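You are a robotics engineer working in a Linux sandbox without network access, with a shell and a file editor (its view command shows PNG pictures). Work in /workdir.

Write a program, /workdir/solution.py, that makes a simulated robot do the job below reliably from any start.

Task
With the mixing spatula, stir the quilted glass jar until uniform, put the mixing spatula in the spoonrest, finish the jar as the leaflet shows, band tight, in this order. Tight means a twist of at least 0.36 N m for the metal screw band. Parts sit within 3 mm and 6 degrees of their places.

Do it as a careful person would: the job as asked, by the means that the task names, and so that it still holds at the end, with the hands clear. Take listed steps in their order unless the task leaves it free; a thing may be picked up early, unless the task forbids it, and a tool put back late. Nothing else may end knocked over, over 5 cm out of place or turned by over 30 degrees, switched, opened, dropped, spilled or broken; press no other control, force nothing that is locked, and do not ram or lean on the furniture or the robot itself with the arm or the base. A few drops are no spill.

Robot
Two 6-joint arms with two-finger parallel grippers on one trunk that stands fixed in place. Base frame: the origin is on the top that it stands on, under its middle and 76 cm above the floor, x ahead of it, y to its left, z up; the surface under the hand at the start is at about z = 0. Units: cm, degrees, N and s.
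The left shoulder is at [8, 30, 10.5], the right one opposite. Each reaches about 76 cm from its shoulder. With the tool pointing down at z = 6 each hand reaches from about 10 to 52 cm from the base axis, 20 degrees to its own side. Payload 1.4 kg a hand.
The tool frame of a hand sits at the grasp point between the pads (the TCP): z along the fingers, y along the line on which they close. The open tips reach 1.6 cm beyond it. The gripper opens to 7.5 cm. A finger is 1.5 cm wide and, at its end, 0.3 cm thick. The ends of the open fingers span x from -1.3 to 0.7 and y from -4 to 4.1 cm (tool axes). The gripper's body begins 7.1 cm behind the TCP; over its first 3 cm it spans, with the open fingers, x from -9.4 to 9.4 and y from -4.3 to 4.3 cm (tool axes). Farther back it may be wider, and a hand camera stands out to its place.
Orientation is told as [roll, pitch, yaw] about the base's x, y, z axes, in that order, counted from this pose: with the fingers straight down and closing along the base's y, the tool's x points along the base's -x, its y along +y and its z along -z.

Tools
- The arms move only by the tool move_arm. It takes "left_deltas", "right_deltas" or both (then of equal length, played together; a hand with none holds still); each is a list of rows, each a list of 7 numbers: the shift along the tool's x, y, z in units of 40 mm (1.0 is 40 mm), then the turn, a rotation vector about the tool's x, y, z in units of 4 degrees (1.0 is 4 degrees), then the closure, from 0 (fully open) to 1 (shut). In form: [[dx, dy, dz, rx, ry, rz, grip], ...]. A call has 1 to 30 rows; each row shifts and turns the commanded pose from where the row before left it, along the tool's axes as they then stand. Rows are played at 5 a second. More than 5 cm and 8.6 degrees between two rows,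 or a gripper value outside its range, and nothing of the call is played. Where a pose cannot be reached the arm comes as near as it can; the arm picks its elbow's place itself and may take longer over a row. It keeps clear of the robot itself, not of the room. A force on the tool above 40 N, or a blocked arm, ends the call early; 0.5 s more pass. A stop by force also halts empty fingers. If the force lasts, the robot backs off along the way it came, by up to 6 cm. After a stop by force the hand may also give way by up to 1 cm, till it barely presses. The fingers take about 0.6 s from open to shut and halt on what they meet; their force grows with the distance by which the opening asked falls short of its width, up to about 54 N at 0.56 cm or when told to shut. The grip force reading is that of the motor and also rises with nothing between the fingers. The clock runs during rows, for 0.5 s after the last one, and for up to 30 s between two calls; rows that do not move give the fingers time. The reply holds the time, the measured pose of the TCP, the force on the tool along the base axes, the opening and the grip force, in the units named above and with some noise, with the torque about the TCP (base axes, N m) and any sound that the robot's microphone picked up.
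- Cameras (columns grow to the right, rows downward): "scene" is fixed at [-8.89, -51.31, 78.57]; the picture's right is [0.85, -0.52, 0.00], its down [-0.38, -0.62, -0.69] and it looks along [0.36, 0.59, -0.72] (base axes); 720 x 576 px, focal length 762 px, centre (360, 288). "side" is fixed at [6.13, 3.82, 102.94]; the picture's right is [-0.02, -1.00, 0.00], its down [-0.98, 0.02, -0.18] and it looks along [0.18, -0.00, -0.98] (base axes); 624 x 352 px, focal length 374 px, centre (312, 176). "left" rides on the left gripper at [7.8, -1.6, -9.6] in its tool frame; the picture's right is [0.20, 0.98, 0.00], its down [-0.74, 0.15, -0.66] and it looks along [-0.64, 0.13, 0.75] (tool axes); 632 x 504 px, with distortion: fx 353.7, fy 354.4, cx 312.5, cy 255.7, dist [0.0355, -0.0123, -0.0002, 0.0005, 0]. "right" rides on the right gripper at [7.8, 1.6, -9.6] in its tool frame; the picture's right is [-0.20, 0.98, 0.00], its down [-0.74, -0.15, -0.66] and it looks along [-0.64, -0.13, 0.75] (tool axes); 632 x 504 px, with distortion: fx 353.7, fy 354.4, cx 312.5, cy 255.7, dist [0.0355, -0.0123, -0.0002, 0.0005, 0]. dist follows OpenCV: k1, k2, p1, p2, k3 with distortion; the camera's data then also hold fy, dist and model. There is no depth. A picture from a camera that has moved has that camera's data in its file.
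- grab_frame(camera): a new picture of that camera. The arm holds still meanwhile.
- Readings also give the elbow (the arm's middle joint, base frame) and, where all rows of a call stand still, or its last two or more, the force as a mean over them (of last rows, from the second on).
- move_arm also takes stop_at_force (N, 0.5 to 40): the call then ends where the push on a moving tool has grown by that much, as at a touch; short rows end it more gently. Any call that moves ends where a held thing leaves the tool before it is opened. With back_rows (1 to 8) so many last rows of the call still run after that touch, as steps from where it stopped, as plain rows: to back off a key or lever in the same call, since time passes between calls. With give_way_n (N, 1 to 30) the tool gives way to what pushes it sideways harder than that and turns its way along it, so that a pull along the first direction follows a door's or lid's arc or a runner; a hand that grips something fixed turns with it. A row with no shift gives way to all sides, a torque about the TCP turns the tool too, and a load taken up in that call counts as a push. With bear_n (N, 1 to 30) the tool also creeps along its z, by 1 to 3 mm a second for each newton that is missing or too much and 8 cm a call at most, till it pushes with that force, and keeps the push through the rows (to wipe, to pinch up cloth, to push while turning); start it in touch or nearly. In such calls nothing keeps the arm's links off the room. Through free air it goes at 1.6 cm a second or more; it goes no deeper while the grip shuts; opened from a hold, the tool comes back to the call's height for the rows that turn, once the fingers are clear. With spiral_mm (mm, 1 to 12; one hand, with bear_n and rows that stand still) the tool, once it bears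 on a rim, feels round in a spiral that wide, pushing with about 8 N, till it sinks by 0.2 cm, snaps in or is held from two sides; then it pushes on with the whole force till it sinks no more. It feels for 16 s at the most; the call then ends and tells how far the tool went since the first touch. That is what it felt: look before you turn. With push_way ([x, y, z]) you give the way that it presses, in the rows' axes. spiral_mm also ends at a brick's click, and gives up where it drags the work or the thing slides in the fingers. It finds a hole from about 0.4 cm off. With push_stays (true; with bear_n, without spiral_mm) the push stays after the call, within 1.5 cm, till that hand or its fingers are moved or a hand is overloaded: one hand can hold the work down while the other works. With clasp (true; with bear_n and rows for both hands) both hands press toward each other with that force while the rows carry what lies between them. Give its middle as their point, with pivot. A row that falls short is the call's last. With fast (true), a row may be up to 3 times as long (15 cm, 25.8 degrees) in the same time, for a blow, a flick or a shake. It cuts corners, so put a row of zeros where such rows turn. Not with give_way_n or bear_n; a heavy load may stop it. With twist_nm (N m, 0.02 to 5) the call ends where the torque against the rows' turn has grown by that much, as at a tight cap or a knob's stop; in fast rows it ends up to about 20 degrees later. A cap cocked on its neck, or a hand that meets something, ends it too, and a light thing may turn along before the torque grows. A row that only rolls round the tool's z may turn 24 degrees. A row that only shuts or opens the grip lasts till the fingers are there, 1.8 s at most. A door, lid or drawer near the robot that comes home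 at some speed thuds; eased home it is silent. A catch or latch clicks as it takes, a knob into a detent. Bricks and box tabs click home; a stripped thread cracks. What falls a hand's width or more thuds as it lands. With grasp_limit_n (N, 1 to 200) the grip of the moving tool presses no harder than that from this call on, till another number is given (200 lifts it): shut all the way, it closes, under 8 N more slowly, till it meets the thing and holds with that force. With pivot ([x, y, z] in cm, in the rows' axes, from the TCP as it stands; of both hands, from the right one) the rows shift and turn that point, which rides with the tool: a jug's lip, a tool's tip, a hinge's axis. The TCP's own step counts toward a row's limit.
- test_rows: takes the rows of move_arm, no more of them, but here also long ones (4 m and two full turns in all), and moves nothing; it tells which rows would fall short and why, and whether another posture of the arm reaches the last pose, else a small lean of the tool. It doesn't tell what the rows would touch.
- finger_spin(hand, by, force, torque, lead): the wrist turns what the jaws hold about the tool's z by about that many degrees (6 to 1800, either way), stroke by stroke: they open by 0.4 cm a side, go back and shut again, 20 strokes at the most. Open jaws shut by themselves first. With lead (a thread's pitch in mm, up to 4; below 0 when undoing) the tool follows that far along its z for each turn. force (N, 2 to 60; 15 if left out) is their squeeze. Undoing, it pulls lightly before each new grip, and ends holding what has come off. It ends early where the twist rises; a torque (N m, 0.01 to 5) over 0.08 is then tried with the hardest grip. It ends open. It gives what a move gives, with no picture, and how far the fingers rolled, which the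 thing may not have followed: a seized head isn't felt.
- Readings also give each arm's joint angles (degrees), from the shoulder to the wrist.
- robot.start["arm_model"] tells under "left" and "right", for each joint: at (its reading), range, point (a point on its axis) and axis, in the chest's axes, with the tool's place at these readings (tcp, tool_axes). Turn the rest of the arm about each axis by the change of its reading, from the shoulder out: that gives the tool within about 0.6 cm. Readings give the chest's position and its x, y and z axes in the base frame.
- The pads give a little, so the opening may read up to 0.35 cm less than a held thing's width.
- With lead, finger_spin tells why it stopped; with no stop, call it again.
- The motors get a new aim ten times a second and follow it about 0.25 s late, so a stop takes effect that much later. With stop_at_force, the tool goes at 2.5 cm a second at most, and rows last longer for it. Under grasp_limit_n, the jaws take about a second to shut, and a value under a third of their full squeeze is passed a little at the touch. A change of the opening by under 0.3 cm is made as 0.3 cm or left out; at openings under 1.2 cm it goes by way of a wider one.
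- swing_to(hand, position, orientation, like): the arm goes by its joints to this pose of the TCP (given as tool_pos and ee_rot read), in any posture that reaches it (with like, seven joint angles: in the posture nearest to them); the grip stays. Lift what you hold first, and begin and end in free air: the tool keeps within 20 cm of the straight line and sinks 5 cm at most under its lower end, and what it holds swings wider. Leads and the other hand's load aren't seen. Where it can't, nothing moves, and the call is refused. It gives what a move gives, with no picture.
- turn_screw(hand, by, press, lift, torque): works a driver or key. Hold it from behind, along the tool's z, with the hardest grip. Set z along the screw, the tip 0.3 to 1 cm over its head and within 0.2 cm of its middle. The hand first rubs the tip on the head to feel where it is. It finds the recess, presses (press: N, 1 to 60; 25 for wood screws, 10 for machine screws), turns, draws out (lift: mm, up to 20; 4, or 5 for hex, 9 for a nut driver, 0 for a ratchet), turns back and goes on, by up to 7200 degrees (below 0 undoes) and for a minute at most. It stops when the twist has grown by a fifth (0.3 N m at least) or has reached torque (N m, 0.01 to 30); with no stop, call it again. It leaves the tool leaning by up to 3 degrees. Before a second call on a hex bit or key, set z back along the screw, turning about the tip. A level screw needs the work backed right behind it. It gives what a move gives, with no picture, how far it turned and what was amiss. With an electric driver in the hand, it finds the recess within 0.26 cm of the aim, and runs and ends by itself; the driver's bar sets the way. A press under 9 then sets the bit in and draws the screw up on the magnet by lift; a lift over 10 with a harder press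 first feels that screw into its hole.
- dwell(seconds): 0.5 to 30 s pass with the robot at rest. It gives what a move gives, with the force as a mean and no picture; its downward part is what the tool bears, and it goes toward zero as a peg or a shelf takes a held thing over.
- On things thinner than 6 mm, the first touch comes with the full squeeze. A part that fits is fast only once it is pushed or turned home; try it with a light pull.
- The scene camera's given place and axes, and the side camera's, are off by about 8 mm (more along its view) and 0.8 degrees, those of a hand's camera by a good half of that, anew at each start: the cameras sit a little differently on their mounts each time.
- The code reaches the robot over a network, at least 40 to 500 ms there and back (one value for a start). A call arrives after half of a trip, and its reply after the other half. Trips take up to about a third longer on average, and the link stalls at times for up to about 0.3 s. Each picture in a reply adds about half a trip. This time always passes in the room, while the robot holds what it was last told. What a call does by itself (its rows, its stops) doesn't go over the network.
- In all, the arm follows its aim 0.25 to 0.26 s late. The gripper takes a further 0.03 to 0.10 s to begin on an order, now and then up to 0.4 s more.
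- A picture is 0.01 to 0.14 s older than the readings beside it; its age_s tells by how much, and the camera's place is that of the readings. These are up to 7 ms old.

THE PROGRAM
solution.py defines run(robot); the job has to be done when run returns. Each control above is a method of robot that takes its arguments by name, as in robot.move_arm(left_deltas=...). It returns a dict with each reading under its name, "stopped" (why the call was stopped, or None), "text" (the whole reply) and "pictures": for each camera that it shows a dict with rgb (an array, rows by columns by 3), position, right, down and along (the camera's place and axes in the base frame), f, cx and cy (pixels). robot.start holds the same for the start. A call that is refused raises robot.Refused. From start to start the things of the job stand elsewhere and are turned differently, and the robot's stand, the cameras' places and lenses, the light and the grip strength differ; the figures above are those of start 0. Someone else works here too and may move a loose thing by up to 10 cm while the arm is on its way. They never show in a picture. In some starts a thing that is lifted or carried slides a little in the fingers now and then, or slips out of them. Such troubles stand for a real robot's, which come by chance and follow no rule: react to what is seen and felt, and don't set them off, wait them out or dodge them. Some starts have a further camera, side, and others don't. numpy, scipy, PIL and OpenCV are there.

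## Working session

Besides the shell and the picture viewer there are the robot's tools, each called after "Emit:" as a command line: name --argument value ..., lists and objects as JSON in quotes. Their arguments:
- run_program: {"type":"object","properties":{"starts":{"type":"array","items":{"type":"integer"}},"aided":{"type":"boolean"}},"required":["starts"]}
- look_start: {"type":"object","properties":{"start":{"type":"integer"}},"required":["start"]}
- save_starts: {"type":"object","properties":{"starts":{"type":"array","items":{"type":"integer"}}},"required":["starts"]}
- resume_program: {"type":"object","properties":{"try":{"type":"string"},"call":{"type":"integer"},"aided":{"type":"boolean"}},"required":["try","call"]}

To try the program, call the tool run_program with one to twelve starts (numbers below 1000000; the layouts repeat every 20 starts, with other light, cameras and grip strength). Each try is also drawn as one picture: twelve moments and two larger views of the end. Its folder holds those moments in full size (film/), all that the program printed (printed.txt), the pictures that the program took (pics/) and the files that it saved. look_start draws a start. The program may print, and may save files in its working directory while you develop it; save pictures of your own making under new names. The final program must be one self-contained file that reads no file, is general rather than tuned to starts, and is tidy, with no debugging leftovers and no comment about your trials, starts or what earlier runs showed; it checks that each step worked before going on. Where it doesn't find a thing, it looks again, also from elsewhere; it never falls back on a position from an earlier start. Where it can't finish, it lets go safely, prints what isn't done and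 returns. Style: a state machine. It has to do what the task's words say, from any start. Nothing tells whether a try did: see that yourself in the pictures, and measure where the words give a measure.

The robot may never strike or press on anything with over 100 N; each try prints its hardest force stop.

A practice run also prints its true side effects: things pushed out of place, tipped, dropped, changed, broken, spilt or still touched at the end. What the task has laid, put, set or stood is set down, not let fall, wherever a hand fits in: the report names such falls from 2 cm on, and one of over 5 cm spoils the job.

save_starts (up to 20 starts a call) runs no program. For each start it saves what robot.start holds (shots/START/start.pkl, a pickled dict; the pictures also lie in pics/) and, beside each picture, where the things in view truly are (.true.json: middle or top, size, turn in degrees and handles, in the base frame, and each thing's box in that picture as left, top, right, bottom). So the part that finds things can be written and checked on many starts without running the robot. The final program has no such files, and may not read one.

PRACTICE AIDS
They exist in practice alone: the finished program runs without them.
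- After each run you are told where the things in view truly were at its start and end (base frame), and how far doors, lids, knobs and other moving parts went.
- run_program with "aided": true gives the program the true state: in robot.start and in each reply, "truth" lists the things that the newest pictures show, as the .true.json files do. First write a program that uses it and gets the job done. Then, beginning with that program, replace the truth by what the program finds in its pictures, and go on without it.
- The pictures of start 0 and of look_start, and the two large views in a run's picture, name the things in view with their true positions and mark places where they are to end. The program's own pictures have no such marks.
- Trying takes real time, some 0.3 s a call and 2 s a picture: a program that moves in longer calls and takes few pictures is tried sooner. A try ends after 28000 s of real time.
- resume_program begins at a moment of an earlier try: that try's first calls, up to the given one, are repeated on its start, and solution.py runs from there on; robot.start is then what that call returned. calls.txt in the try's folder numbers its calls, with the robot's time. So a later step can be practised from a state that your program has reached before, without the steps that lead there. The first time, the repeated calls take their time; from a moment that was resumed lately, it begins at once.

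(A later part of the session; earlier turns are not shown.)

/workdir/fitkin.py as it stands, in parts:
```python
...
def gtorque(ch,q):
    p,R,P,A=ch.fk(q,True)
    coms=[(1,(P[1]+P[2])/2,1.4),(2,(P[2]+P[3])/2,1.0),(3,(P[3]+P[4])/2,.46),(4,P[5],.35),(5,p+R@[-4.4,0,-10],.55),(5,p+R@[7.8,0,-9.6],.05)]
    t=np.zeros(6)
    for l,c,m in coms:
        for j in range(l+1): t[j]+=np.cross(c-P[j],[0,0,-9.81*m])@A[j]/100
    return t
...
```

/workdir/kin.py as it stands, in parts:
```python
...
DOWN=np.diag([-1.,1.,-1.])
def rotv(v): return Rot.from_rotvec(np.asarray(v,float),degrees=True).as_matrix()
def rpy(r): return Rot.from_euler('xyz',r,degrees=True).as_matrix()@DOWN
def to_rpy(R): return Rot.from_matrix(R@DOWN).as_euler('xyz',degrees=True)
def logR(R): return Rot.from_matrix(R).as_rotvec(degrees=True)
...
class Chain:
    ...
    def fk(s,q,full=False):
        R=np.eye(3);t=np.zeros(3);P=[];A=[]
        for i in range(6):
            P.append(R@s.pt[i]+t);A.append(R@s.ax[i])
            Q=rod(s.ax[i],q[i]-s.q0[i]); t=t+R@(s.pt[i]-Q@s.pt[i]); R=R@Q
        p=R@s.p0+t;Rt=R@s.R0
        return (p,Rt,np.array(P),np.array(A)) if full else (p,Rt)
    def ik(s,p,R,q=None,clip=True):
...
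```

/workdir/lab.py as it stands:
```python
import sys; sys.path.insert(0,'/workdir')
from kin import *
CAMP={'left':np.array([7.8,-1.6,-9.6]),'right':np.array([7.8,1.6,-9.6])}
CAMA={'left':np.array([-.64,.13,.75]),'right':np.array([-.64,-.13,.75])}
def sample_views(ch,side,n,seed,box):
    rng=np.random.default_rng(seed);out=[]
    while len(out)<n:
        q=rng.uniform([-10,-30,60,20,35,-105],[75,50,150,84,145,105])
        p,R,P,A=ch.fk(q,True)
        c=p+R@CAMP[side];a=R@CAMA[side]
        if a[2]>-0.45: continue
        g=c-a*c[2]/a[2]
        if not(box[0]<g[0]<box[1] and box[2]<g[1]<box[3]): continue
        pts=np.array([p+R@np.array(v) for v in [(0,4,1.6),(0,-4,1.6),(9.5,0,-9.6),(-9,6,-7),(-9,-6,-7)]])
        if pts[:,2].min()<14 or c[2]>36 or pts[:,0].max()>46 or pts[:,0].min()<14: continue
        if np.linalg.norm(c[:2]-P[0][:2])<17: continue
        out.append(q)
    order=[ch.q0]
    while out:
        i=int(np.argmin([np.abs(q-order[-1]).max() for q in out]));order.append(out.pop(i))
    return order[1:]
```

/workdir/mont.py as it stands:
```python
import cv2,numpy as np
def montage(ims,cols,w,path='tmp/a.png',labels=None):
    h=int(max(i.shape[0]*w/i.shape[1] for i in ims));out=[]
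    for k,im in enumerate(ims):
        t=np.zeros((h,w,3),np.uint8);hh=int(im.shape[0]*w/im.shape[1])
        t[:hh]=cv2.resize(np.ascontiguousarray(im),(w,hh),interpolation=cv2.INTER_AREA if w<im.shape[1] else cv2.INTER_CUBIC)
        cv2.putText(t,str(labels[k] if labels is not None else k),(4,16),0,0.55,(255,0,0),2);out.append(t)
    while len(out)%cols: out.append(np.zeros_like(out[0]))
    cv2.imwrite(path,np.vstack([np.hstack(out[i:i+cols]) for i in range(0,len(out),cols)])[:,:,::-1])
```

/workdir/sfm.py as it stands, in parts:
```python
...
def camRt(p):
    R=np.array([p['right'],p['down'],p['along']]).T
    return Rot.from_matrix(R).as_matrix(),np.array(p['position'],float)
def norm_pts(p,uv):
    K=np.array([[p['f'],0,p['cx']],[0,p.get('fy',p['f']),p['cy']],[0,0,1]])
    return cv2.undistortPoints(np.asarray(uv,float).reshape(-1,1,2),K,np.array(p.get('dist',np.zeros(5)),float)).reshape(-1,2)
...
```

Emit:
run_program --starts '[8]'

```text
start 8: the program ran to its end; ended at 111 s after 93 calls; force stops 0; side effects: none; picture: runs/004_start8/film.png
truly, at the start (base frame, cm): mixing spatula middle [24.7, -13.4, 0.3], turned -8.0 degrees; quilted glass jar middle [31.1, 5.1, 5.1], turned -90.0 degrees; spoonrest inside top [42.0, -7.5, 0.4], turned -90.0 degrees; flat metal lid middle [26.0, 14.8, 2.1], turned -86.0 degrees; round scrub label middle [42.6, 30.9, 3.9], turned -88.0 degrees; jar collar middle [41.9, 12.6, 1.7], turned -88.0 degrees; small wooden scoop middle [46.0, 24.6, 4.5], turned -88.0 degrees; essential oil vial middle [46.1, 19.1, 3.6], turned -88.0 degrees; metal screw band middle [28.5, 24.9, 0.8], turned -60.0 degrees; jar finishing board middle [42.5, 20.0, 2.0], turned -88.0 degrees; lid middle [33.5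, 41.5, 7.5], turned -80.0 degrees; vanilla cap middle [26.0, 34.5, 9.8], turned -78.0 degrees; medium measuring spoon middle [30.9, -25.0, 0.6], turned 7.0 degrees; small measuring spoon middle [29.1, -29.9, 0.5], turned -2.0 degrees; lavender oil bottle middle [33.5, 41.5, 4.0], turned -80.0 degrees; vanilla extract bottle middle [26.0, 34.5, 5.1], turned -78.0 degrees
truly, at the end (base frame, cm): mixing spatula middle [24.7, -13.4, 0.3], turned -8.0 degrees; quilted glass jar middle [31.1, 5.1, 5.1], turned -90.0 degrees; spoonrest inside top [42.0, -7.5, 0.4], turned -90.0 degrees; flat metal lid middle [26.0, 14.8, 2.1], turned -86.0 degrees; round scrub label middle [42.6, 30.9, 3.9], turned -88.0 degrees; jar collar middle [41.9, 12.6, 1.7], turned -88.0 degrees; small wooden scoop middle [46.1, 24.6, 4.5], turned -89.0 degrees; essential oil vial middle [46.1, 19.1, 3.6], turned -88.0 degrees; metal screw band middle [28.5, 24.9, 0.8], turned -60.0 degrees; large measuring spoon middle [31.5, -4.2, 0.9], turned 20.0 degrees; medium measuring spoon middle [30.9, -25.0, 0.6], turned 7.0 degrees; small measuring spoon middle [29.1, -29.9, 0.5], turned -2.0 degrees; wooden lid rest middle [26.0, 14.8, 1.0], turned -86.0 degrees; spoonrest middle [42.0, -7.5, 0.6], turned -90.0 degrees; jar finishing board middle [42.5, 20.0, 2.0], turned -88.0 degrees; jar leaflet middle [59.5, 7.6, 13.3], turned -90.0 degrees
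```

```bash
cd /workdir && head -8 runs/004_start8/log.txt; python3 -c "
import pickle
from mont import *
D=pickle.load(open('runs/004_start8/data.pkl','rb'))['data']
montage([d['pic']['rgb'][::-1,::-1] for d in D[8:14]],3,520,'tmp/a.png')
montage([d['pic']['rgb'][::-1,::-1] for d in D[15:17]+D[18:]],3,600,'tmp/b.png')
"
```

```text
0 7.51 0.2
0.1 6.8 0.0
0.2 5.99 0.0
0.4 4.5 0.0
0.6 3.01 0.1
0.8 1.49 0.1
0.9 0.79 0.0
1 0.0 46.3
```

View /workdir/tmp/a.png

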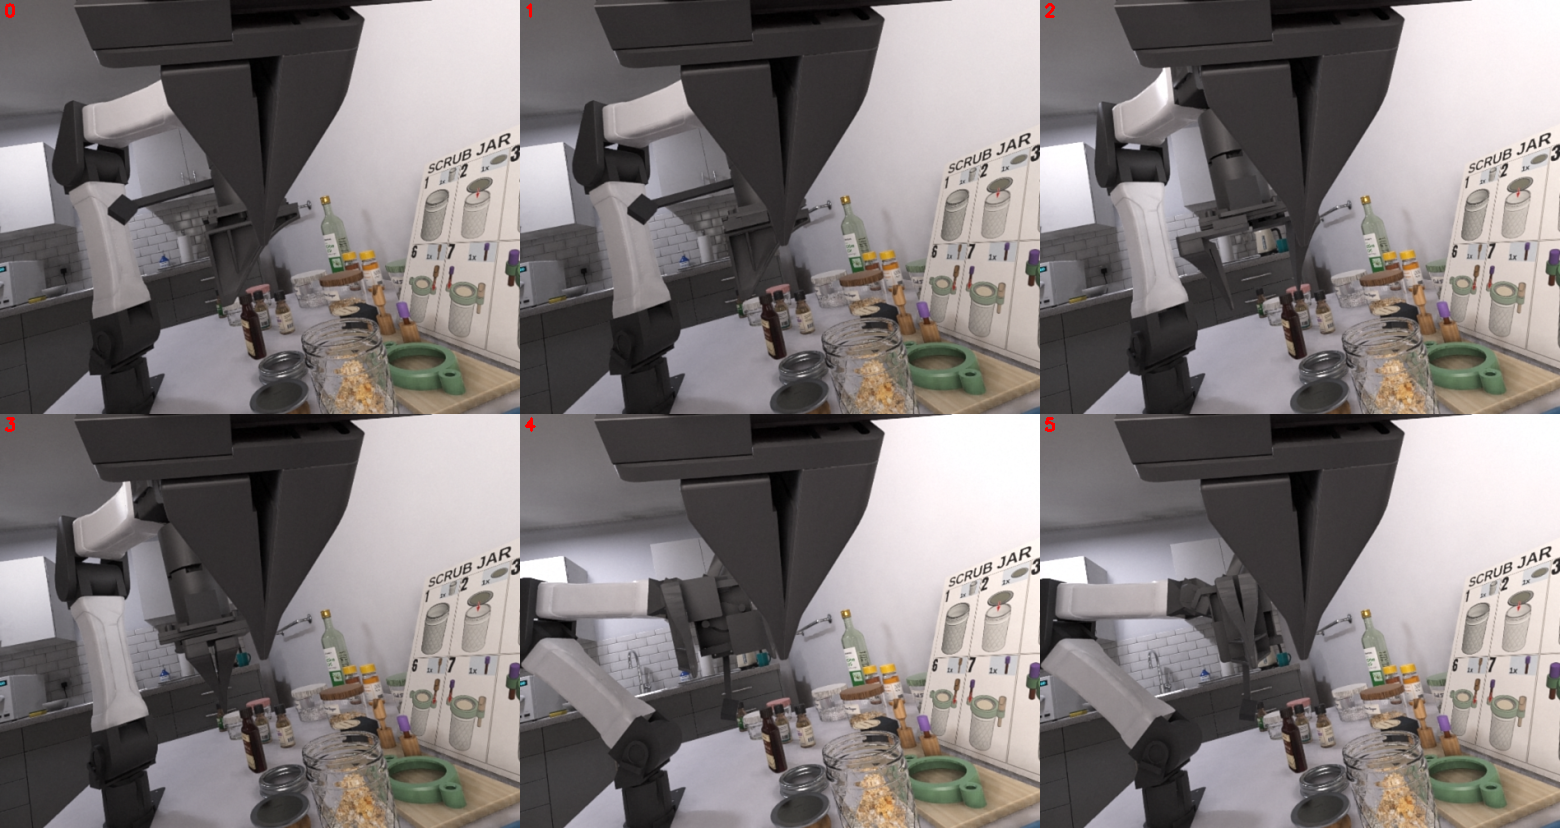

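View /workdir/tmp/b.png

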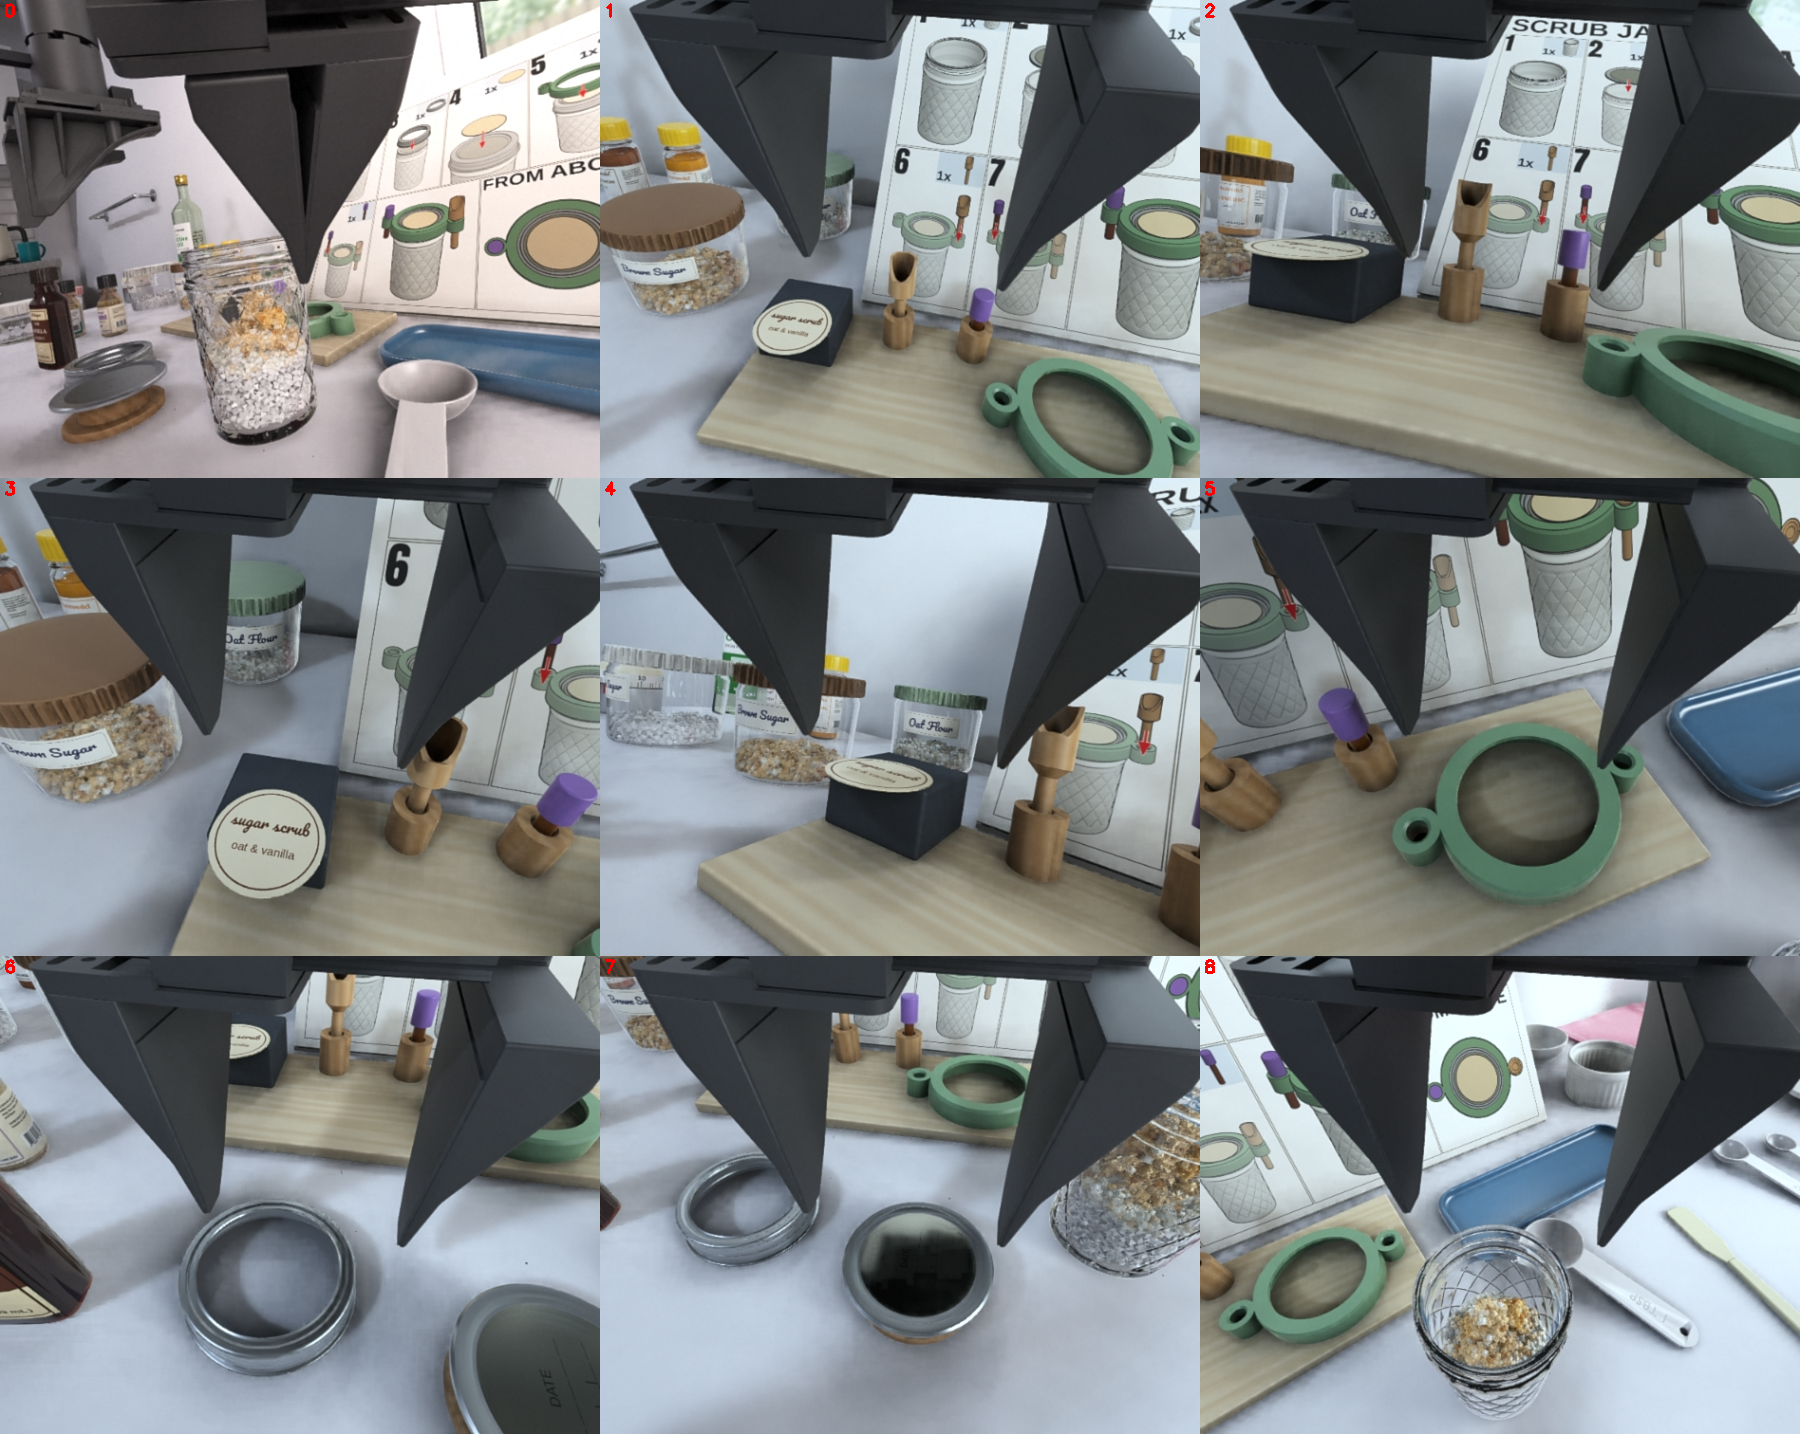

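```bash
cd /workdir
cat > solution.py <<'E'
import sys; sys.path.insert(0,'/workdir')
from lab import *
np.set_printoptions(precision=2,suppress=True,linewidth=170)
def run(robot):
    log=open('log.txt','w');side='right'
    ch=Chain(robot.start,side);st={}
    def read(r):
        p=np.array(r[side+'_tool_pos']);R=rpy(r[side+'_ee_rot']);q=np.array(r[side+'_joint angles'])[J]
        return p,R,q
    def swing(p,R):
        q,e=ch.ik(np.array(p,float),R);st['p'],st['R']=ch.fk(q);st['q']=q
        return robot.swing_to(hand=side,position=st['p'].tolist(),orientation=to_rpy(st['R']).tolist(),like=np.insert(q,2,0).tolist())
    def play(qs,g=1,**kw):
        rows=[]
        for q in qs:
            p,R=ch.fk(q);rows.append(np.r_[st['R'].T@(p-st['p'])/4,logR(st['R'].T@R)/4,g].tolist());st['p'],st['R'],st['q']=p,R,q
        return robot.move_arm(**{side+'_deltas':rows},**kw)
    def show(tag,r):
        p,R,q=read(r);print(tag,r['t'],'cmd',st['p'],'p',p,'dq',q-st['q'],'F',r[side+'_wrist_force'],r[side+'_wrist_torque'],r['stopped'] or '',file=log)
    def line(p,R,n,**kw):
        q,e=ch.ik(np.array(p,float),R,st['q']);return play(np.linspace(st['q'],q,n+1)[1:],**kw)
    swing([30,-20,14],DOWN)
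    R0=rpy([0,0,50])
    show('swing',swing([19,-2,8],R0));q0=st['q'].copy()
    for i in range(3): show('dwell',robot.dwell(seconds=3))
    for i in range(4):
        pc=robot.grab_frame(camera=side)['pictures'][side];print(pc['position'],pc['along']*100,pc['right']*100,file=log)
    for a in [.3,.6,.9,1.2,1.5,1.8,1.2,.9,.6,.3,0,-.3]: show('step%.1f'%a,play([q0+a]))
    show('slow+',play(np.linspace(q0,q0+4,15)));show('slow-',play(np.linspace(q0+4,q0,15)))
    show('fast+',play(np.linspace(q0,q0+4,3)));show('fast-',play(np.linspace(q0+4,q0,3)))
    for z in [3,2,1.5,1,.5,0,-.5,-1,-1.5,-2,-2,-1,0,1,2,4,8]: show('z',line([19,-2,z],R0,3))
    show('stop',line([19,-2,-1],R0,15,stop_at_force=6))
    show('zero',play([st['q']]*2))
    show('up4',line([19,-2,3],R0,5))
    show('swing',swing([19,-2,6],R0))
    r=play([st['q']]*20,bear_n=10);show('bear',r);print(r['text'][-300:],file=log)
    show('zero',play([st['q']]*2))
    show('up4',line([19,-2,10],R0,5))
E
```

```text
(no output)
```

Emit:
run_program --starts '[8]' --aided true

```text
start 8: the program ran to its end; ended at 81 s after 49 calls; force stops 0; side effects: none; picture: runs/005_start8/film.png
truly, at the start (base frame, cm): mixing spatula middle [24.7, -13.4, 0.3], turned -8.0 degrees; quilted glass jar middle [31.1, 5.1, 5.1], turned -90.0 degrees; spoonrest inside top [42.0, -7.5, 0.4], turned -90.0 degrees; flat metal lid middle [26.0, 14.8, 2.1], turned -86.0 degrees; round scrub label middle [42.6, 30.9, 3.9], turned -88.0 degrees; jar collar middle [41.9, 12.6, 1.7], turned -88.0 degrees; small wooden scoop middle [46.0, 24.6, 4.5], turned -88.0 degrees; essential oil vial middle [46.1, 19.1, 3.6], turned -88.0 degrees; metal screw band middle [28.5, 24.9, 0.8], turned -60.0 degrees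; jar finishing board middle [42.5, 20.0, 2.0], turned -88.0 degrees; lid middle [33.5, 41.5, 7.5], turned -80.0 degrees; vanilla cap middle [26.0, 34.5, 9.8], turned -78.0 degrees; medium measuring spoon middle [30.9, -25.0, 0.6], turned 7.0 degrees; small measuring spoon middle [29.1, -29.9, 0.5], turned -2.0 degrees; lavender oil bottle middle [33.5, 41.5, 4.0], turned -80.0 degrees; vanilla extract bottle middle [26.0, 34.5, 5.1], turned -78.0 degrees
truly, at the end (base frame, cm): mixing spatula middle [24.7, -13.4, 0.3], turned -8.0 degrees; quilted glass jar middle [31.1, 5.1, 5.1], turned -90.0 degrees; spoonrest inside top [42.0, -7.5, 0.4], turned -90.0 degrees; flat metal lid middle [26.0, 14.8, 2.1], turned -86.0 degrees; round scrub label middle [42.6, 30.9, 3.9], turned -88.0 degrees; jar collar middle [41.9, 12.6, 1.7], turned -88.0 degrees; small wooden scoop middle [46.0, 24.6, 4.5], turned -88.0 degrees; essential oil vial middle [46.1, 19.1, 3.6], turned -88.0 degrees; metal screw band middle [28.5, 24.9, 0.8], turned -60.0 degrees; jar finishing board middle [42.5, 20.0, 2.0], turned -88.0 degrees; large measuring spoon middle [31.5, -4.2, 0.9], turned 20.0 degrees; lid middle [33.5, 41.5, 7.5], turned -80.0 degrees; vanilla cap middle [26.0, 34.5, 9.8], turned -78.0 degrees; lavender oil bottle middle [33.5, 41.5, 4.0], turned -80.0 degrees; vanilla extract bottle middle [26.0, 34.5, 5.1], turned -78.0 degrees; brown sugar tub lid middle [48.5, 43.5, 7.2], turned -76.0 degrees
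```

```bash
cd /workdir && cat runs/005_start8/log.txt | sed 's/  */ /g'
```

```text
swing 2.7 cmd [19. -2. 8.] p [19. -1.77 8.55] dq [-0.21 -0.9 -0.21 -0.08 -0.6 0.39] F [-0.6, 0.1, 0.1] [-0.03, 0.04, -0.03] 
dwell 6.5 cmd [19. -2. 8.] p [18.95 -1.82 8.38] dq [ 0.09 -0.6 -0.21 -0.08 -0.3 0.39] F [0.0, -0.6, 1.0] [0.03, 0.0, -0.04] 
dwell 10.4 cmd [19. -2. 8.] p [18.95 -1.83 8.36] dq [ 0.09 -0.6 -0.21 -0.08 -0.3 0.39] F [0.5, -0.2, 0.3] [0.02, -0.02, -0.02] 
dwell 14.2 cmd [19. -2. 8.] p [18.94 -1.83 8.35] dq [ 0.09 -0.5 -0.21 -0.08 -0.3 0.39] F [-1.0, -0.8, 0.0] [-0.03, 0.03, 0.0] 
[12.59 -6.8 17.93] [ 51.96 41.42 -74.73] [-61.53 78.83 0.9 ]
[12.59 -6.8 17.93] [ 51.96 41.42 -74.73] [-61.53 78.83 0.9 ]
[12.59 -6.8 17.92] [ 51.96 41.41 -74.74] [-61.53 78.83 0.9 ]
[12.59 -6.8 17.92] [ 51.96 41.41 -74.74] [-61.53 78.82 0.89]
step0.3 17.8 cmd [18.79 -2.21 7.76] p [18.94 -1.97 8.16] dq [-0.21 -0.5 -0.41 -0.18 -0.3 -0.01] F [0.2, -0.7, -0.1] [0.03, 0.02, 0.04] 
step0.6 18.9 cmd [18.58 -2.43 7.53] p [18.7 -2.21 7.95] dq [-0.21 -0.7 -0.21 -0.28 -0.3 -0.11] F [0.3, -0.4, -0.2] [-0.01, 0.02, 0.04] 
step0.9 19.9 cmd [18.37 -2.64 7.3 ] p [18.53 -2.32 7.69] dq [-0.21 -0.6 -0.31 -0.38 -0.4 -0.21] F [0.6, -0.2, 0.6] [0.0, 0.04, 0.04] 
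step1.2 21.0 cmd [18.16 -2.86 7.08] p [18.37 -2.54 7.44] dq [-0.31 -0.5 -0.41 -0.38 -0.7 -0.51] F [-0.3, 0.6, 1.4] [-0.02, -0.02, 0.03] 
step1.5 22.0 cmd [17.95 -3.09 6.86] p [18.11 -2.88 7.16] dq [-0.31 -0.5 -0.21 -0.28 -0.5 -0.51] F [-0.6, -1.7, 0.5] [0.03, -0.03, 0.01] 
step1.8 23.1 cmd [17.75 -3.31 6.65] p [17.94 -2.98 7.02] dq [-0.31 -0.6 -0.31 -0.38 -0.5 -0.61] F [1.3, -0.6, 1.5] [0.0, 0.02, -0.03] 
step1.2 24.1 cmd [18.16 -2.86 7.08] p [18.07 -3.03 6.98] dq [-0.01 -0. 0.29 0.12 0. -0.01] F [0.0, 0.5, 0.0] [-0.05, 0.02, -0.05] 
step0.9 25.2 cmd [18.37 -2.64 7.3 ] p [18.14 -2.94 7.04] dq [0.19 0.3 0.39 0.32 0.2 0.19] F [-0.3, -0.4, -0.3] [-0.01, -0.01, 0.01] 
step0.6 26.2 cmd [18.58 -2.43 7.53] p [18.43 -2.71 7.21] dq [0.19 0.6 0.09 0.52 0.3 0.29] F [-1.0, 0.0, -0.5] [-0.03, 0.0, 0.01] 
step0.3 27.3 cmd [18.79 -2.21 7.76] p [18.61 -2.5 7.23] dq [0.29 0.8 0.39 0.22 0.5 0.59] F [-0.1, -0.8, -1.4] [0.0, -0.01, 0.0] 
step0.0 28.3 cmd [19. -2. 8.] p [18.76 -2.45 7.47] dq [0.29 0.6 0.59 0.32 0.6 0.49] F [0.2, 0.9, 0.8] [-0.04, -0.01, -0.02] 
step-0.3 29.3 cmd [19.22 -1.79 8.25] p [18.95 -2.19 7.67] dq [0.19 0.9 0.39 0.52 0.3 0.49] F [0.0, 0.5, -1.3] [-0.04, -0.03, -0.02] 
slow+ 33.2 cmd [16.33 -5.04 5.28] p [16.59 -4.57 5.57] dq [-0.21 -0.4 -0.61 -0.48 -0.4 -0.41] F [0.8, -0.4, -0.2] [0.01, 0.04, 0.03] 
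slow- 37.0 cmd [19. -2. 8.] p [18.79 -2.33 7.48] dq [0.29 1.1 0.09 0.72 0.5 0.49] F [0.2, 0.2, -0.4] [-0.01, 0.01, -0.01] 
fast+ 38.5 cmd [16.33 -5.04 5.28] p [16.58 -4.72 5.65] dq [-0.41 -0.8 -0.21 -0.58 -0.5 -0.61] F [1.0, -1.3, 0.3] [0.02, 0.01, 0.01] 
fast- 40.0 cmd [19. -2. 8.] p [18.77 -2.29 7.55] dq [0.39 0.6 0.49 0.32 0.5 0.49] F [-0.7, 0.1, -0.1] [-0.02, -0.01, -0.04] 
z 41.4 cmd [19. -2. 3.] p [19.03 -1.81 3.5 ] dq [ 0.29 -0.56 -0.55 0.41 0.5 0.49] F [0.2, 0.7, 0.3] [-0.05, 0.0, 0.0] 
z 42.9 cmd [19. -2. 2.] p [18.97 -1.91 2.49] dq [ 0.39 -0.8 -0.23 0.33 0.5 0.49] F [-0.9, -0.9, 0.5] [-0.04, 0.02, -0.01] 
z 44.3 cmd [19. -2. 1.5] p [18.97 -1.89 1.96] dq [ 0.39 -0.8 -0.18 0.29 0.5 0.49] F [0.5, 0.8, 0.9] [0.01, 0.03, -0.03] 
z 45.8 cmd [19. -2. 1.] p [19. -1.86 1.89] dq [ 0.39 -1.12 -0.72 1.14 0.5 0.49] F [-0.3, 0.0, 4.9] [0.01, -0.03, 0.01] 
z 47.2 cmd [19. -2. 0.5] p [18.99 -1.85 1.86] dq [ 0.39 -1.45 -1.33 2.19 0.5 0.49] F [0.8, 0.0, 9.5] [0.02, -0.04, -0.02] 
z 48.7 cmd [19. -2. -0.] p [18.98 -1.85 1.85] dq [ 0.39 -1.91 -1.93 3.24 0.5 0.59] F [-0.5, 1.7, 11.8] [0.02, -0.06, -0.01] 
z 50.2 cmd [19. -2. -0.5] p [18.94 -1.84 1.81] dq [ 0.39 -2.38 -2.4 4.18 0.5 0.59] F [1.4, 1.9, 14.9] [0.0, -0.07, 0.01] 
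z 51.6 cmd [19. -2. -1.] p [18.93 -1.84 1.79] dq [ 0.39 -2.97 -2.85 5.03 0.4 0.59] F [-0.1, 1.5, 17.7] [-0.02, -0.04, -0.01] 
z 53.0 cmd [19. -2. -1.5] p [18.92 -1.84 1.76] dq [ 0.39 -3.68 -3.08 5.76 0.3 0.49] F [0.4, 1.1, 20.8] [-0.06, 0.01, 0.01] 
z 54.5 cmd [19. -2. -2.] p [18.9 -1.85 1.74] dq [ 0.29 -4.21 -3.49 6.7 0.2 0.49] F [0.2, 1.0, 23.1] [-0.11, 0.02, -0.02] 
z 55.9 cmd [19. -2. -2.] p [18.9 -1.85 1.74] dq [ 0.29 -4.21 -3.49 6.7 0.2 0.49] F [0.8, 0.9, 23.7] [-0.15, 0.03, -0.03] 
z 57.4 cmd [19. -2. -1.] p [18.91 -1.86 1.78] dq [ 0.29 -3.27 -2.45 4.63 0.2 0.39] F [0.7, 0.7, 17.5] [-0.09, 0.04, 0.01] 
z 58.8 cmd [19. -2. -0.] p [18.96 -1.88 1.85] dq [ 0.29 -2.31 -1.43 2.64 0.2 0.39] F [0.6, 0.1, 11.3] [-0.06, 0.0, 0.01] 
z 60.3 cmd [19. -2. 1.] p [18.97 -1.89 1.9 ] dq [ 0.19 -1.52 -0.22 0.64 0.2 0.39] F [-0.8, -0.3, 4.6] [-0.04, 0.03, -0.01] 
z 61.7 cmd [19. -2. 2.] p [18.91 -1.98 1.97] dq [ 0.29 -0.6 0.77 -0.77 0.2 0.39] F [-0.6, -1.3, 0.0] [0.02, -0.03, -0.02] 
z 63.2 cmd [19. -2. 4.] p [18.92 -2.1 3.36] dq [ 0.19 0.71 0.62 -0.72 0.2 0.29] F [0.4, 0.4, -0.9] [0.05, -0.01, 0.04] 
z 64.6 cmd [19. -2. 8.] p [18.98 -2.1 7.23] dq [ 0.09 0.8 0.79 -0.78 0.2 0.09] F [0.7, -0.4, -1.0] [0.01, -0.03, 0.0] 
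stop 68.5 cmd [19. -2. -1.] p [19.07 -1.63 1.93] dq [ 0.29 -2.37 -4.05 5.83 0.2 0.39] F [-0.7, -0.9, 0.9] [0.03, -0.02, 0.01] stopped in row 13 (right hand): the force on the tool changed by as much as was asked; the commanded pose now lies on the row's line, as far along as the tool got
zero 69.7 cmd [19. -2. -1.] p [19.11 -1.65 1.93] dq [ 0.19 -2.37 -4.05 5.83 0.2 0.29] F [-0.8, -0.4, 0.3] [0.01, 0.0, 0.01] 
up4 71.6 cmd [19. -2. 3.] p [19.12 -1.84 5.26] dq [ 0.09 -0.26 -4.85 5.81 0.2 0.19] F [-1.0, -0.1, -1.4] [0.04, 0.03, -0.02] 
swing 72.6 cmd [19. -2. 6.] p [19.14 -1.74 5.74] dq [ 0.09 0.51 -0.18 -0.62 0.2 0.19] F [1.1, 0.9, -0.3] [0.01, 0.0, 0.0] 
bear 77.5 cmd [19. -2. 6.] p [18.99 -1.87 1.86] dq [ 0.19 2.41 6.42 -9.32 0.2 0.39] F [-0.7, 0.5, 9.3] [-0.03, -0.03, 0.01] 
h: 0.0
right_grip_force: 44.1
right_joint angles: [63.4, 21.2, 0.0, 103.9, 54.4, 90.2, 13.6]
right_elbow: [11.21, -19.69, 35.12]
right joints allow a turn about the tool's z of: [110.0, -140.0]
chest position: [-0.01, 0.01, 10.5]
chest axes: [[1.0, 0.0, 0.0001], [0.0, 1.0, 0.0], [-0.0001, 0.0, 1.0]]
zero 78.7 cmd [19. -2. 6.] p [18.99 -1.87 1.86] dq [ 0.19 2.41 6.42 -9.32 0.2 0.39] F [-0.1, 1.0, 9.2] [-0.02, -0.04, -0.01] 
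up4 80.6 cmd [19. -2. 10.] p [18.9 -2.23 3.68] dq [ 0.09 3.05 10.75 -12.7 0.2 0.19] F [0.4, 0.0, -0.2] [0.01, 0.02, -0.04] 
```

```bash
cd /workdir
cat > tips.py <<'E'
from fitkin import *
from mont import *
# nominal mount consistency
for side in('left','right'):
    M=[]
    for s in range(20):
        st=pickle.load(open(f'shots/{s}/start.pkl','rb'));ch=Chain(st,side);Rc,tc=camRt(st['pictures'][side])
        M.append(np.r_[ch.R0.T@(tc-ch.p0),logR(ch.R0.T@Rc)])
    print(side,np.mean(M,0),np.std(M,0))
ims=[]
for run in ['003_start0','003_start8','003_start13']:
    D=pickle.load(open(f'runs/{run}/data.pkl','rb'))['data']
    for side in('left','right'):
        g=np.array([cv2.cvtColor(d['pic']['rgb'],cv2.COLOR_RGB2GRAY) for d in D if d['side']==side],np.float32)
        m=g.mean(0);m=np.clip((m/m.max())**0.6*255,0,255).astype(np.uint8)
        ims.append(np.dstack([m]*3)[160:330,140:500])
montage(ims,2,800)
E
python3 tips.py
```

```text
left [  7.82  -1.63  -9.68 -34.35 -27.99  74.69] [0.03 0.04 0.02 0.06 0.06 0.05]
right [  7.84   1.61  -9.64 -29.51 -36.27  96.82] [0.08 0.06 0.02 0.06 0.06 0.06]
```

View /workdir/tmp/a.png

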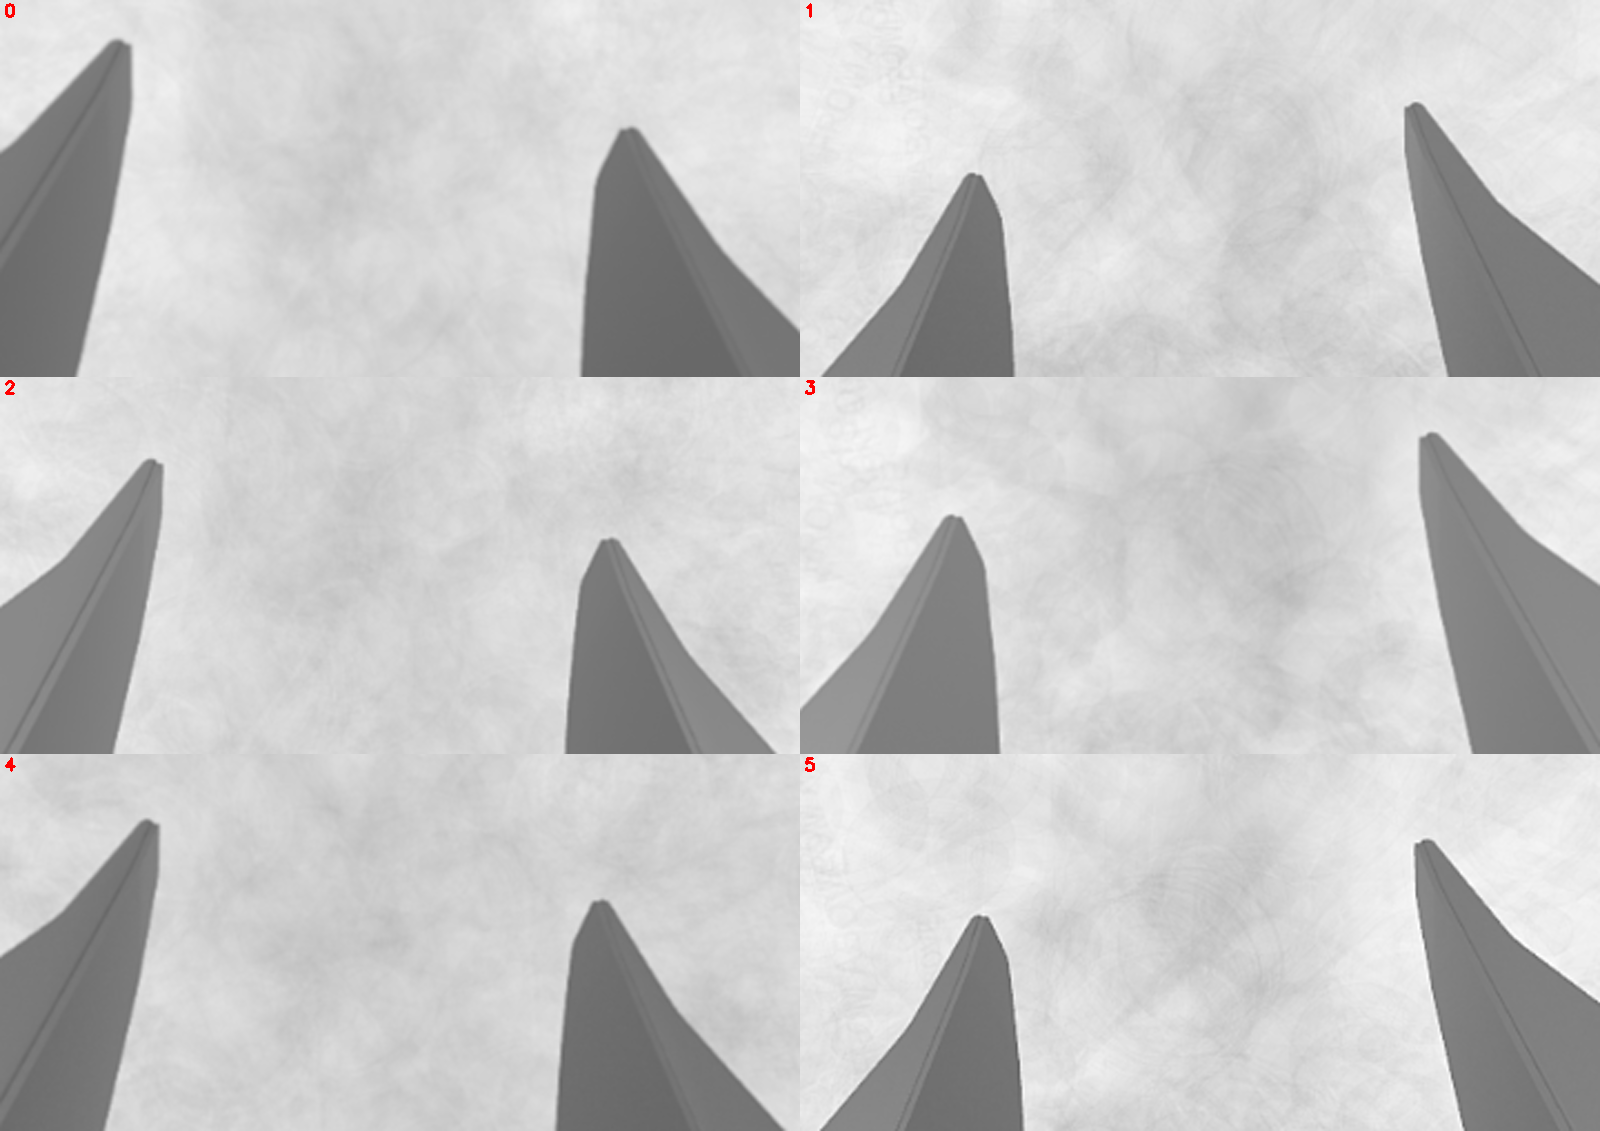

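```bash
cd /workdir && cat > fit2.py <<'E'
from fitkin import *
FLEX=np.array([0,.04,.04,.45,.6,.6])
def tips_of(ims):
    g=np.array([cv2.cvtColor(i,cv2.COLOR_RGB2GRAY) for i in ims],np.float32).mean(0)
    out=[]
    for x0,x1 in((130,310),(320,500)):
        c=cv2.resize(g[130:330,x0:x1],None,fx=4,fy=4,interpolation=cv2.INTER_CUBIC)
        t=(np.percentile(c,5)+np.percentile(c,70))/2
        n,l,s,_=cv2.connectedComponentsWithStats((c<t).astype(np.uint8));y,x=np.nonzero(l==1+s[1:,4].argmax())
        k=y<y.min()+12;out.append([(x[k].mean()+.5)/4-.5+x0,(y[k].mean()+.5)/4-.5+130])
    return np.array(out)
if __name__=='__main__':
 ALL=[]
 for run in ['003_start0','003_start8','003_start13']:
  A=pickle.load(open(f'runs/{run}/data.pkl','rb'));D=A['data'];S=pickle.load(open(f'runs/{run}/sfm.pkl','rb'))
  for side in ('left','right'):
    ch=Chain(A['start'],side);DD=[(i,d) for i,d in enumerate(D) if d['side']==side]
    rel=[(rpy(d['r'][side+'_ee_rot']).T@camRt(d['pic'])[0],rpy(d['r'][side+'_ee_rot']).T@(camRt(d['pic'])[1]-d['r'][side+'_tool_pos'])) for i,d in DD]
    MR=Rot.from_matrix([r[0] for r in rel]).mean().as_matrix();Mt=np.mean([r[1] for r in rel],0)
    Q={}
    for mode in('joint','tool','cam'):
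        rows=[];prev=ch.q0
        for i,d in DD:
            q=np.array(d['r'][side+'_joint angles'])[J];Rc,tc=camRt(d['pic'])
            if mode=='tool': q,_=ch.ik(np.array(d['r'][side+'_tool_pos']),rpy(d['r'][side+'_ee_rot']),q,False)
            if mode=='cam': q,_=ch.ik(tc-Rc@MR.T@Mt,Rc@MR.T,q,False)
            if S['n'][i]>60: rows.append((q,gtorque(ch,q),np.sign(q-prev),S['Rs'][i],S['ts'][i]))
            prev=q
        Q[mode]=np.array([r[0] for r in rows])
        def res(x):
            G=rotv(x[:3]);out=[]
            for q,t,dr,Rs,ts in rows:
                p,R=ch.fk(q+x[13:19]+FLEX*t+x[19:25]*dr)
                out.append(np.r_[(p+R@(Mt+x[7:10]))-((1+x[6]/100)*G@(ts-[30,0,20])+[30,0,20]+x[3:6]),logR(R@rotv(x[10:13])@MR@(G@Rs).T)*0.4])
            return np.r_[np.ravel(out),x[7:]*0.02]
        f=least_squares(res,np.zeros(25),loss='soft_l1',f_scale=0.2);r=f.fun[:6*len(rows)].reshape(-1,6)
        print(run,side,mode,'rms',r.std(0)/[1,1,1,.4,.4,.4],f.x[7:13],f.x[19:])
    print('   cam-tool q',(Q['cam']-Q['tool']).mean(0),(Q['cam']-Q['tool']).std(0),'joint-tool',(Q['joint']-Q['tool']).std(0))
    t=tips_of([d['pic']['rgb'] for i,d in DD]);ALL.append((side,Mt+f.x[7:10],rotv(f.x[10:13])@MR,norm_pts(DD[0][1]['pic'],t)))
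 def res(x):
    out=[]
    for k,(side,t,R,xy) in enumerate(ALL):
        for j,sg in enumerate((-1,1)):
            P=rotv([0,0,x[3+k]])@(np.array([x[0],sg*x[1],x[2]])-[-4.4,0,0])+[-4.4,0,0];c=R.T@(P-t);out+=list(354*(c[:2]/c[2]-xy[j]))
    return out
 f=least_squares(res,np.r_[0,3.8,1.6,np.zeros(6)]);print(f.x,f.fun)
E
python3 fit2.py
```

```text
003_start0 left joint rms [0.04 0.03 0.04 0.07 0.1  0.09] [-1.01  0.31  0.99 -0.32 -0.07  0.42] [-0.14 -0.03 -0.01 -0.02 -0.03 -0.04]
003_start0 left tool rms [0.04 0.04 0.04 0.08 0.09 0.08] [-1.01  0.31  0.99 -0.32 -0.06  0.42] [-0.13 -0.02 -0.01 -0.03 -0.02 -0.05]
003_start0 left cam rms [0.04 0.03 0.04 0.07 0.09 0.07] [-1.    0.3   0.94 -0.33 -0.06  0.43] [-0.13 -0.02 -0.   -0.02 -0.03 -0.04]
   cam-tool q [ 0.07  0.09 -0.14  0.02  0.03  0.08] [0.06 0.07 0.06 0.07 0.04 0.1 ] joint-tool [0.05 0.05 0.06 0.06 0.04 0.06]
003_start0 right joint rms [0.05 0.04 0.04 0.06 0.08 0.09] [ 0.69 -0.07 -0.02  0.61 -0.04 -1.  ] [-0.11 -0.05 -0.03 -0.02 -0.05 -0.04]
003_start0 right tool rms [0.05 0.04 0.04 0.05 0.08 0.08] [ 0.67 -0.08  0.01  0.61 -0.04 -1.  ] [-0.11 -0.04 -0.02 -0.01 -0.04 -0.03]
003_start0 right cam rms [0.05 0.04 0.04 0.05 0.07 0.08] [ 0.69 -0.05 -0.04  0.61 -0.04 -1.01] [-0.11 -0.04 -0.02 -0.01 -0.04 -0.03]
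   cam-tool q [ 0.12 -0.11  0.18 -0.04  0.03  0.14] [0.06 0.13 0.2  0.15 0.05 0.06] joint-tool [0.05 0.03 0.06 0.07 0.04 0.06]
003_start8 left joint rms [0.03 0.03 0.05 0.07 0.1  0.06] [ 0.17 -0.02  0.15  0.03 -0.08 -0.  ] [-0.13 -0.03  0.    0.   -0.02 -0.04]
003_start8 left tool rms [0.03 0.03 0.04 0.06 0.09 0.06] [ 0.16 -0.02  0.17  0.05 -0.1  -0.01] [-0.13 -0.02 -0.   -0.01 -0.02 -0.03]
003_start8 left cam rms [0.03 0.03 0.05 0.06 0.09 0.06] [ 0.17 -0.02  0.14  0.05 -0.1  -0.02] [-0.14 -0.03 -0.01 -0.   -0.01 -0.03]
   cam-tool q [ 0.07  0.01 -0.02 -0.06 -0.    0.08] [0.05 0.06 0.07 0.08 0.05 0.08] joint-tool [0.04 0.05 0.05 0.06 0.04 0.06]
003_start8 right joint rms [0.04 0.04 0.05 0.07 0.08 0.06] [-0.39  0.16  0.42  0.16 -0.44  1.41] [-0.14 -0.02 -0.01 -0.01 -0.05 -0.05]
003_start8 right tool rms [0.03 0.04 0.04 0.06 0.07 0.05] [-0.42  0.16  0.44  0.16 -0.45  1.39] [-0.13 -0.04 -0.01  0.   -0.06 -0.05]
003_start8 right cam rms [0.04 0.04 0.04 0.06 0.07 0.05] [-0.42  0.18  0.41  0.17 -0.44  1.4 ] [-0.14 -0.03 -0.01  0.01 -0.05 -0.05]
   cam-tool q [ 0.13 -0.01  0.02 -0.    0.08  0.14] [0.05 0.13 0.13 0.11 0.05 0.06] joint-tool [0.05 0.04 0.05 0.05 0.04 0.06]
003_start13 left joint rms [0.04 0.04 0.05 0.06 0.13 0.06] [-0.02 -0.01 -0.14  0.07  0.25 -0.62] [-0.14  0.   -0.   -0.01 -0.02 -0.03]
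003_start13 left tool rms [0.04 0.04 0.05 0.07 0.11 0.06] [-0.02 -0.01 -0.14  0.07  0.25 -0.62] [-0.14 -0.01  0.    0.   -0.02 -0.02]
003_start13 left cam rms [0.04 0.03 0.05 0.06 0.11 0.06] [-0.02 -0.   -0.15  0.06  0.26 -0.61] [-0.14 -0.   -0.   -0.   -0.02 -0.03]
   cam-tool q [-0.07  0.11 -0.14  0.07  0.03 -0.07] [0.05 0.06 0.08 0.08 0.04 0.07] joint-tool [0.04 0.04 0.05 0.05 0.04 0.05]
003_start13 right joint rms [0.04 0.03 0.04 0.07 0.1  0.06] [ 0.38 -0.1  -0.05  0.25 -0.29  0.26] [-0.11 -0.02 -0.01  0.02 -0.02  0.02]
003_start13 right tool rms [0.05 0.04 0.05 0.05 0.1  0.09] [ 0.39 -0.09 -0.07  0.24 -0.27  0.25] [-0.08 -0.02 -0.02  0.02 -0.    0.01]
003_start13 right cam rms [0.05 0.04 0.04 0.05 0.09 0.05] [ 0.44 -0.09 -0.09  0.27 -0.3   0.24] [-0.1  -0.02 -0.01  0.02 -0.02  0.01]
   cam-tool q [-0.07 -0.12  0.17 -0.04 -0.07 -0.1 ] [0.08 0.1  0.11 0.1  0.05 0.1 ] joint-tool [0.04 0.05 0.06 0.06 0.04 0.05]
[ 0.4   4.    1.64  0.3  -0.43 -0.01  1.67 -0.36  0.08] [-0.13  0.48 -0.3   0.75 -0.59 -0.64 -0.3   0.35  0.31 -0.31 -0.51 -0.25 -0.65 -0.83 -0.09 -0.31 -0.22  0.46 -0.07  0.66 -0.01 -0.06  0.13 -0.33]
```

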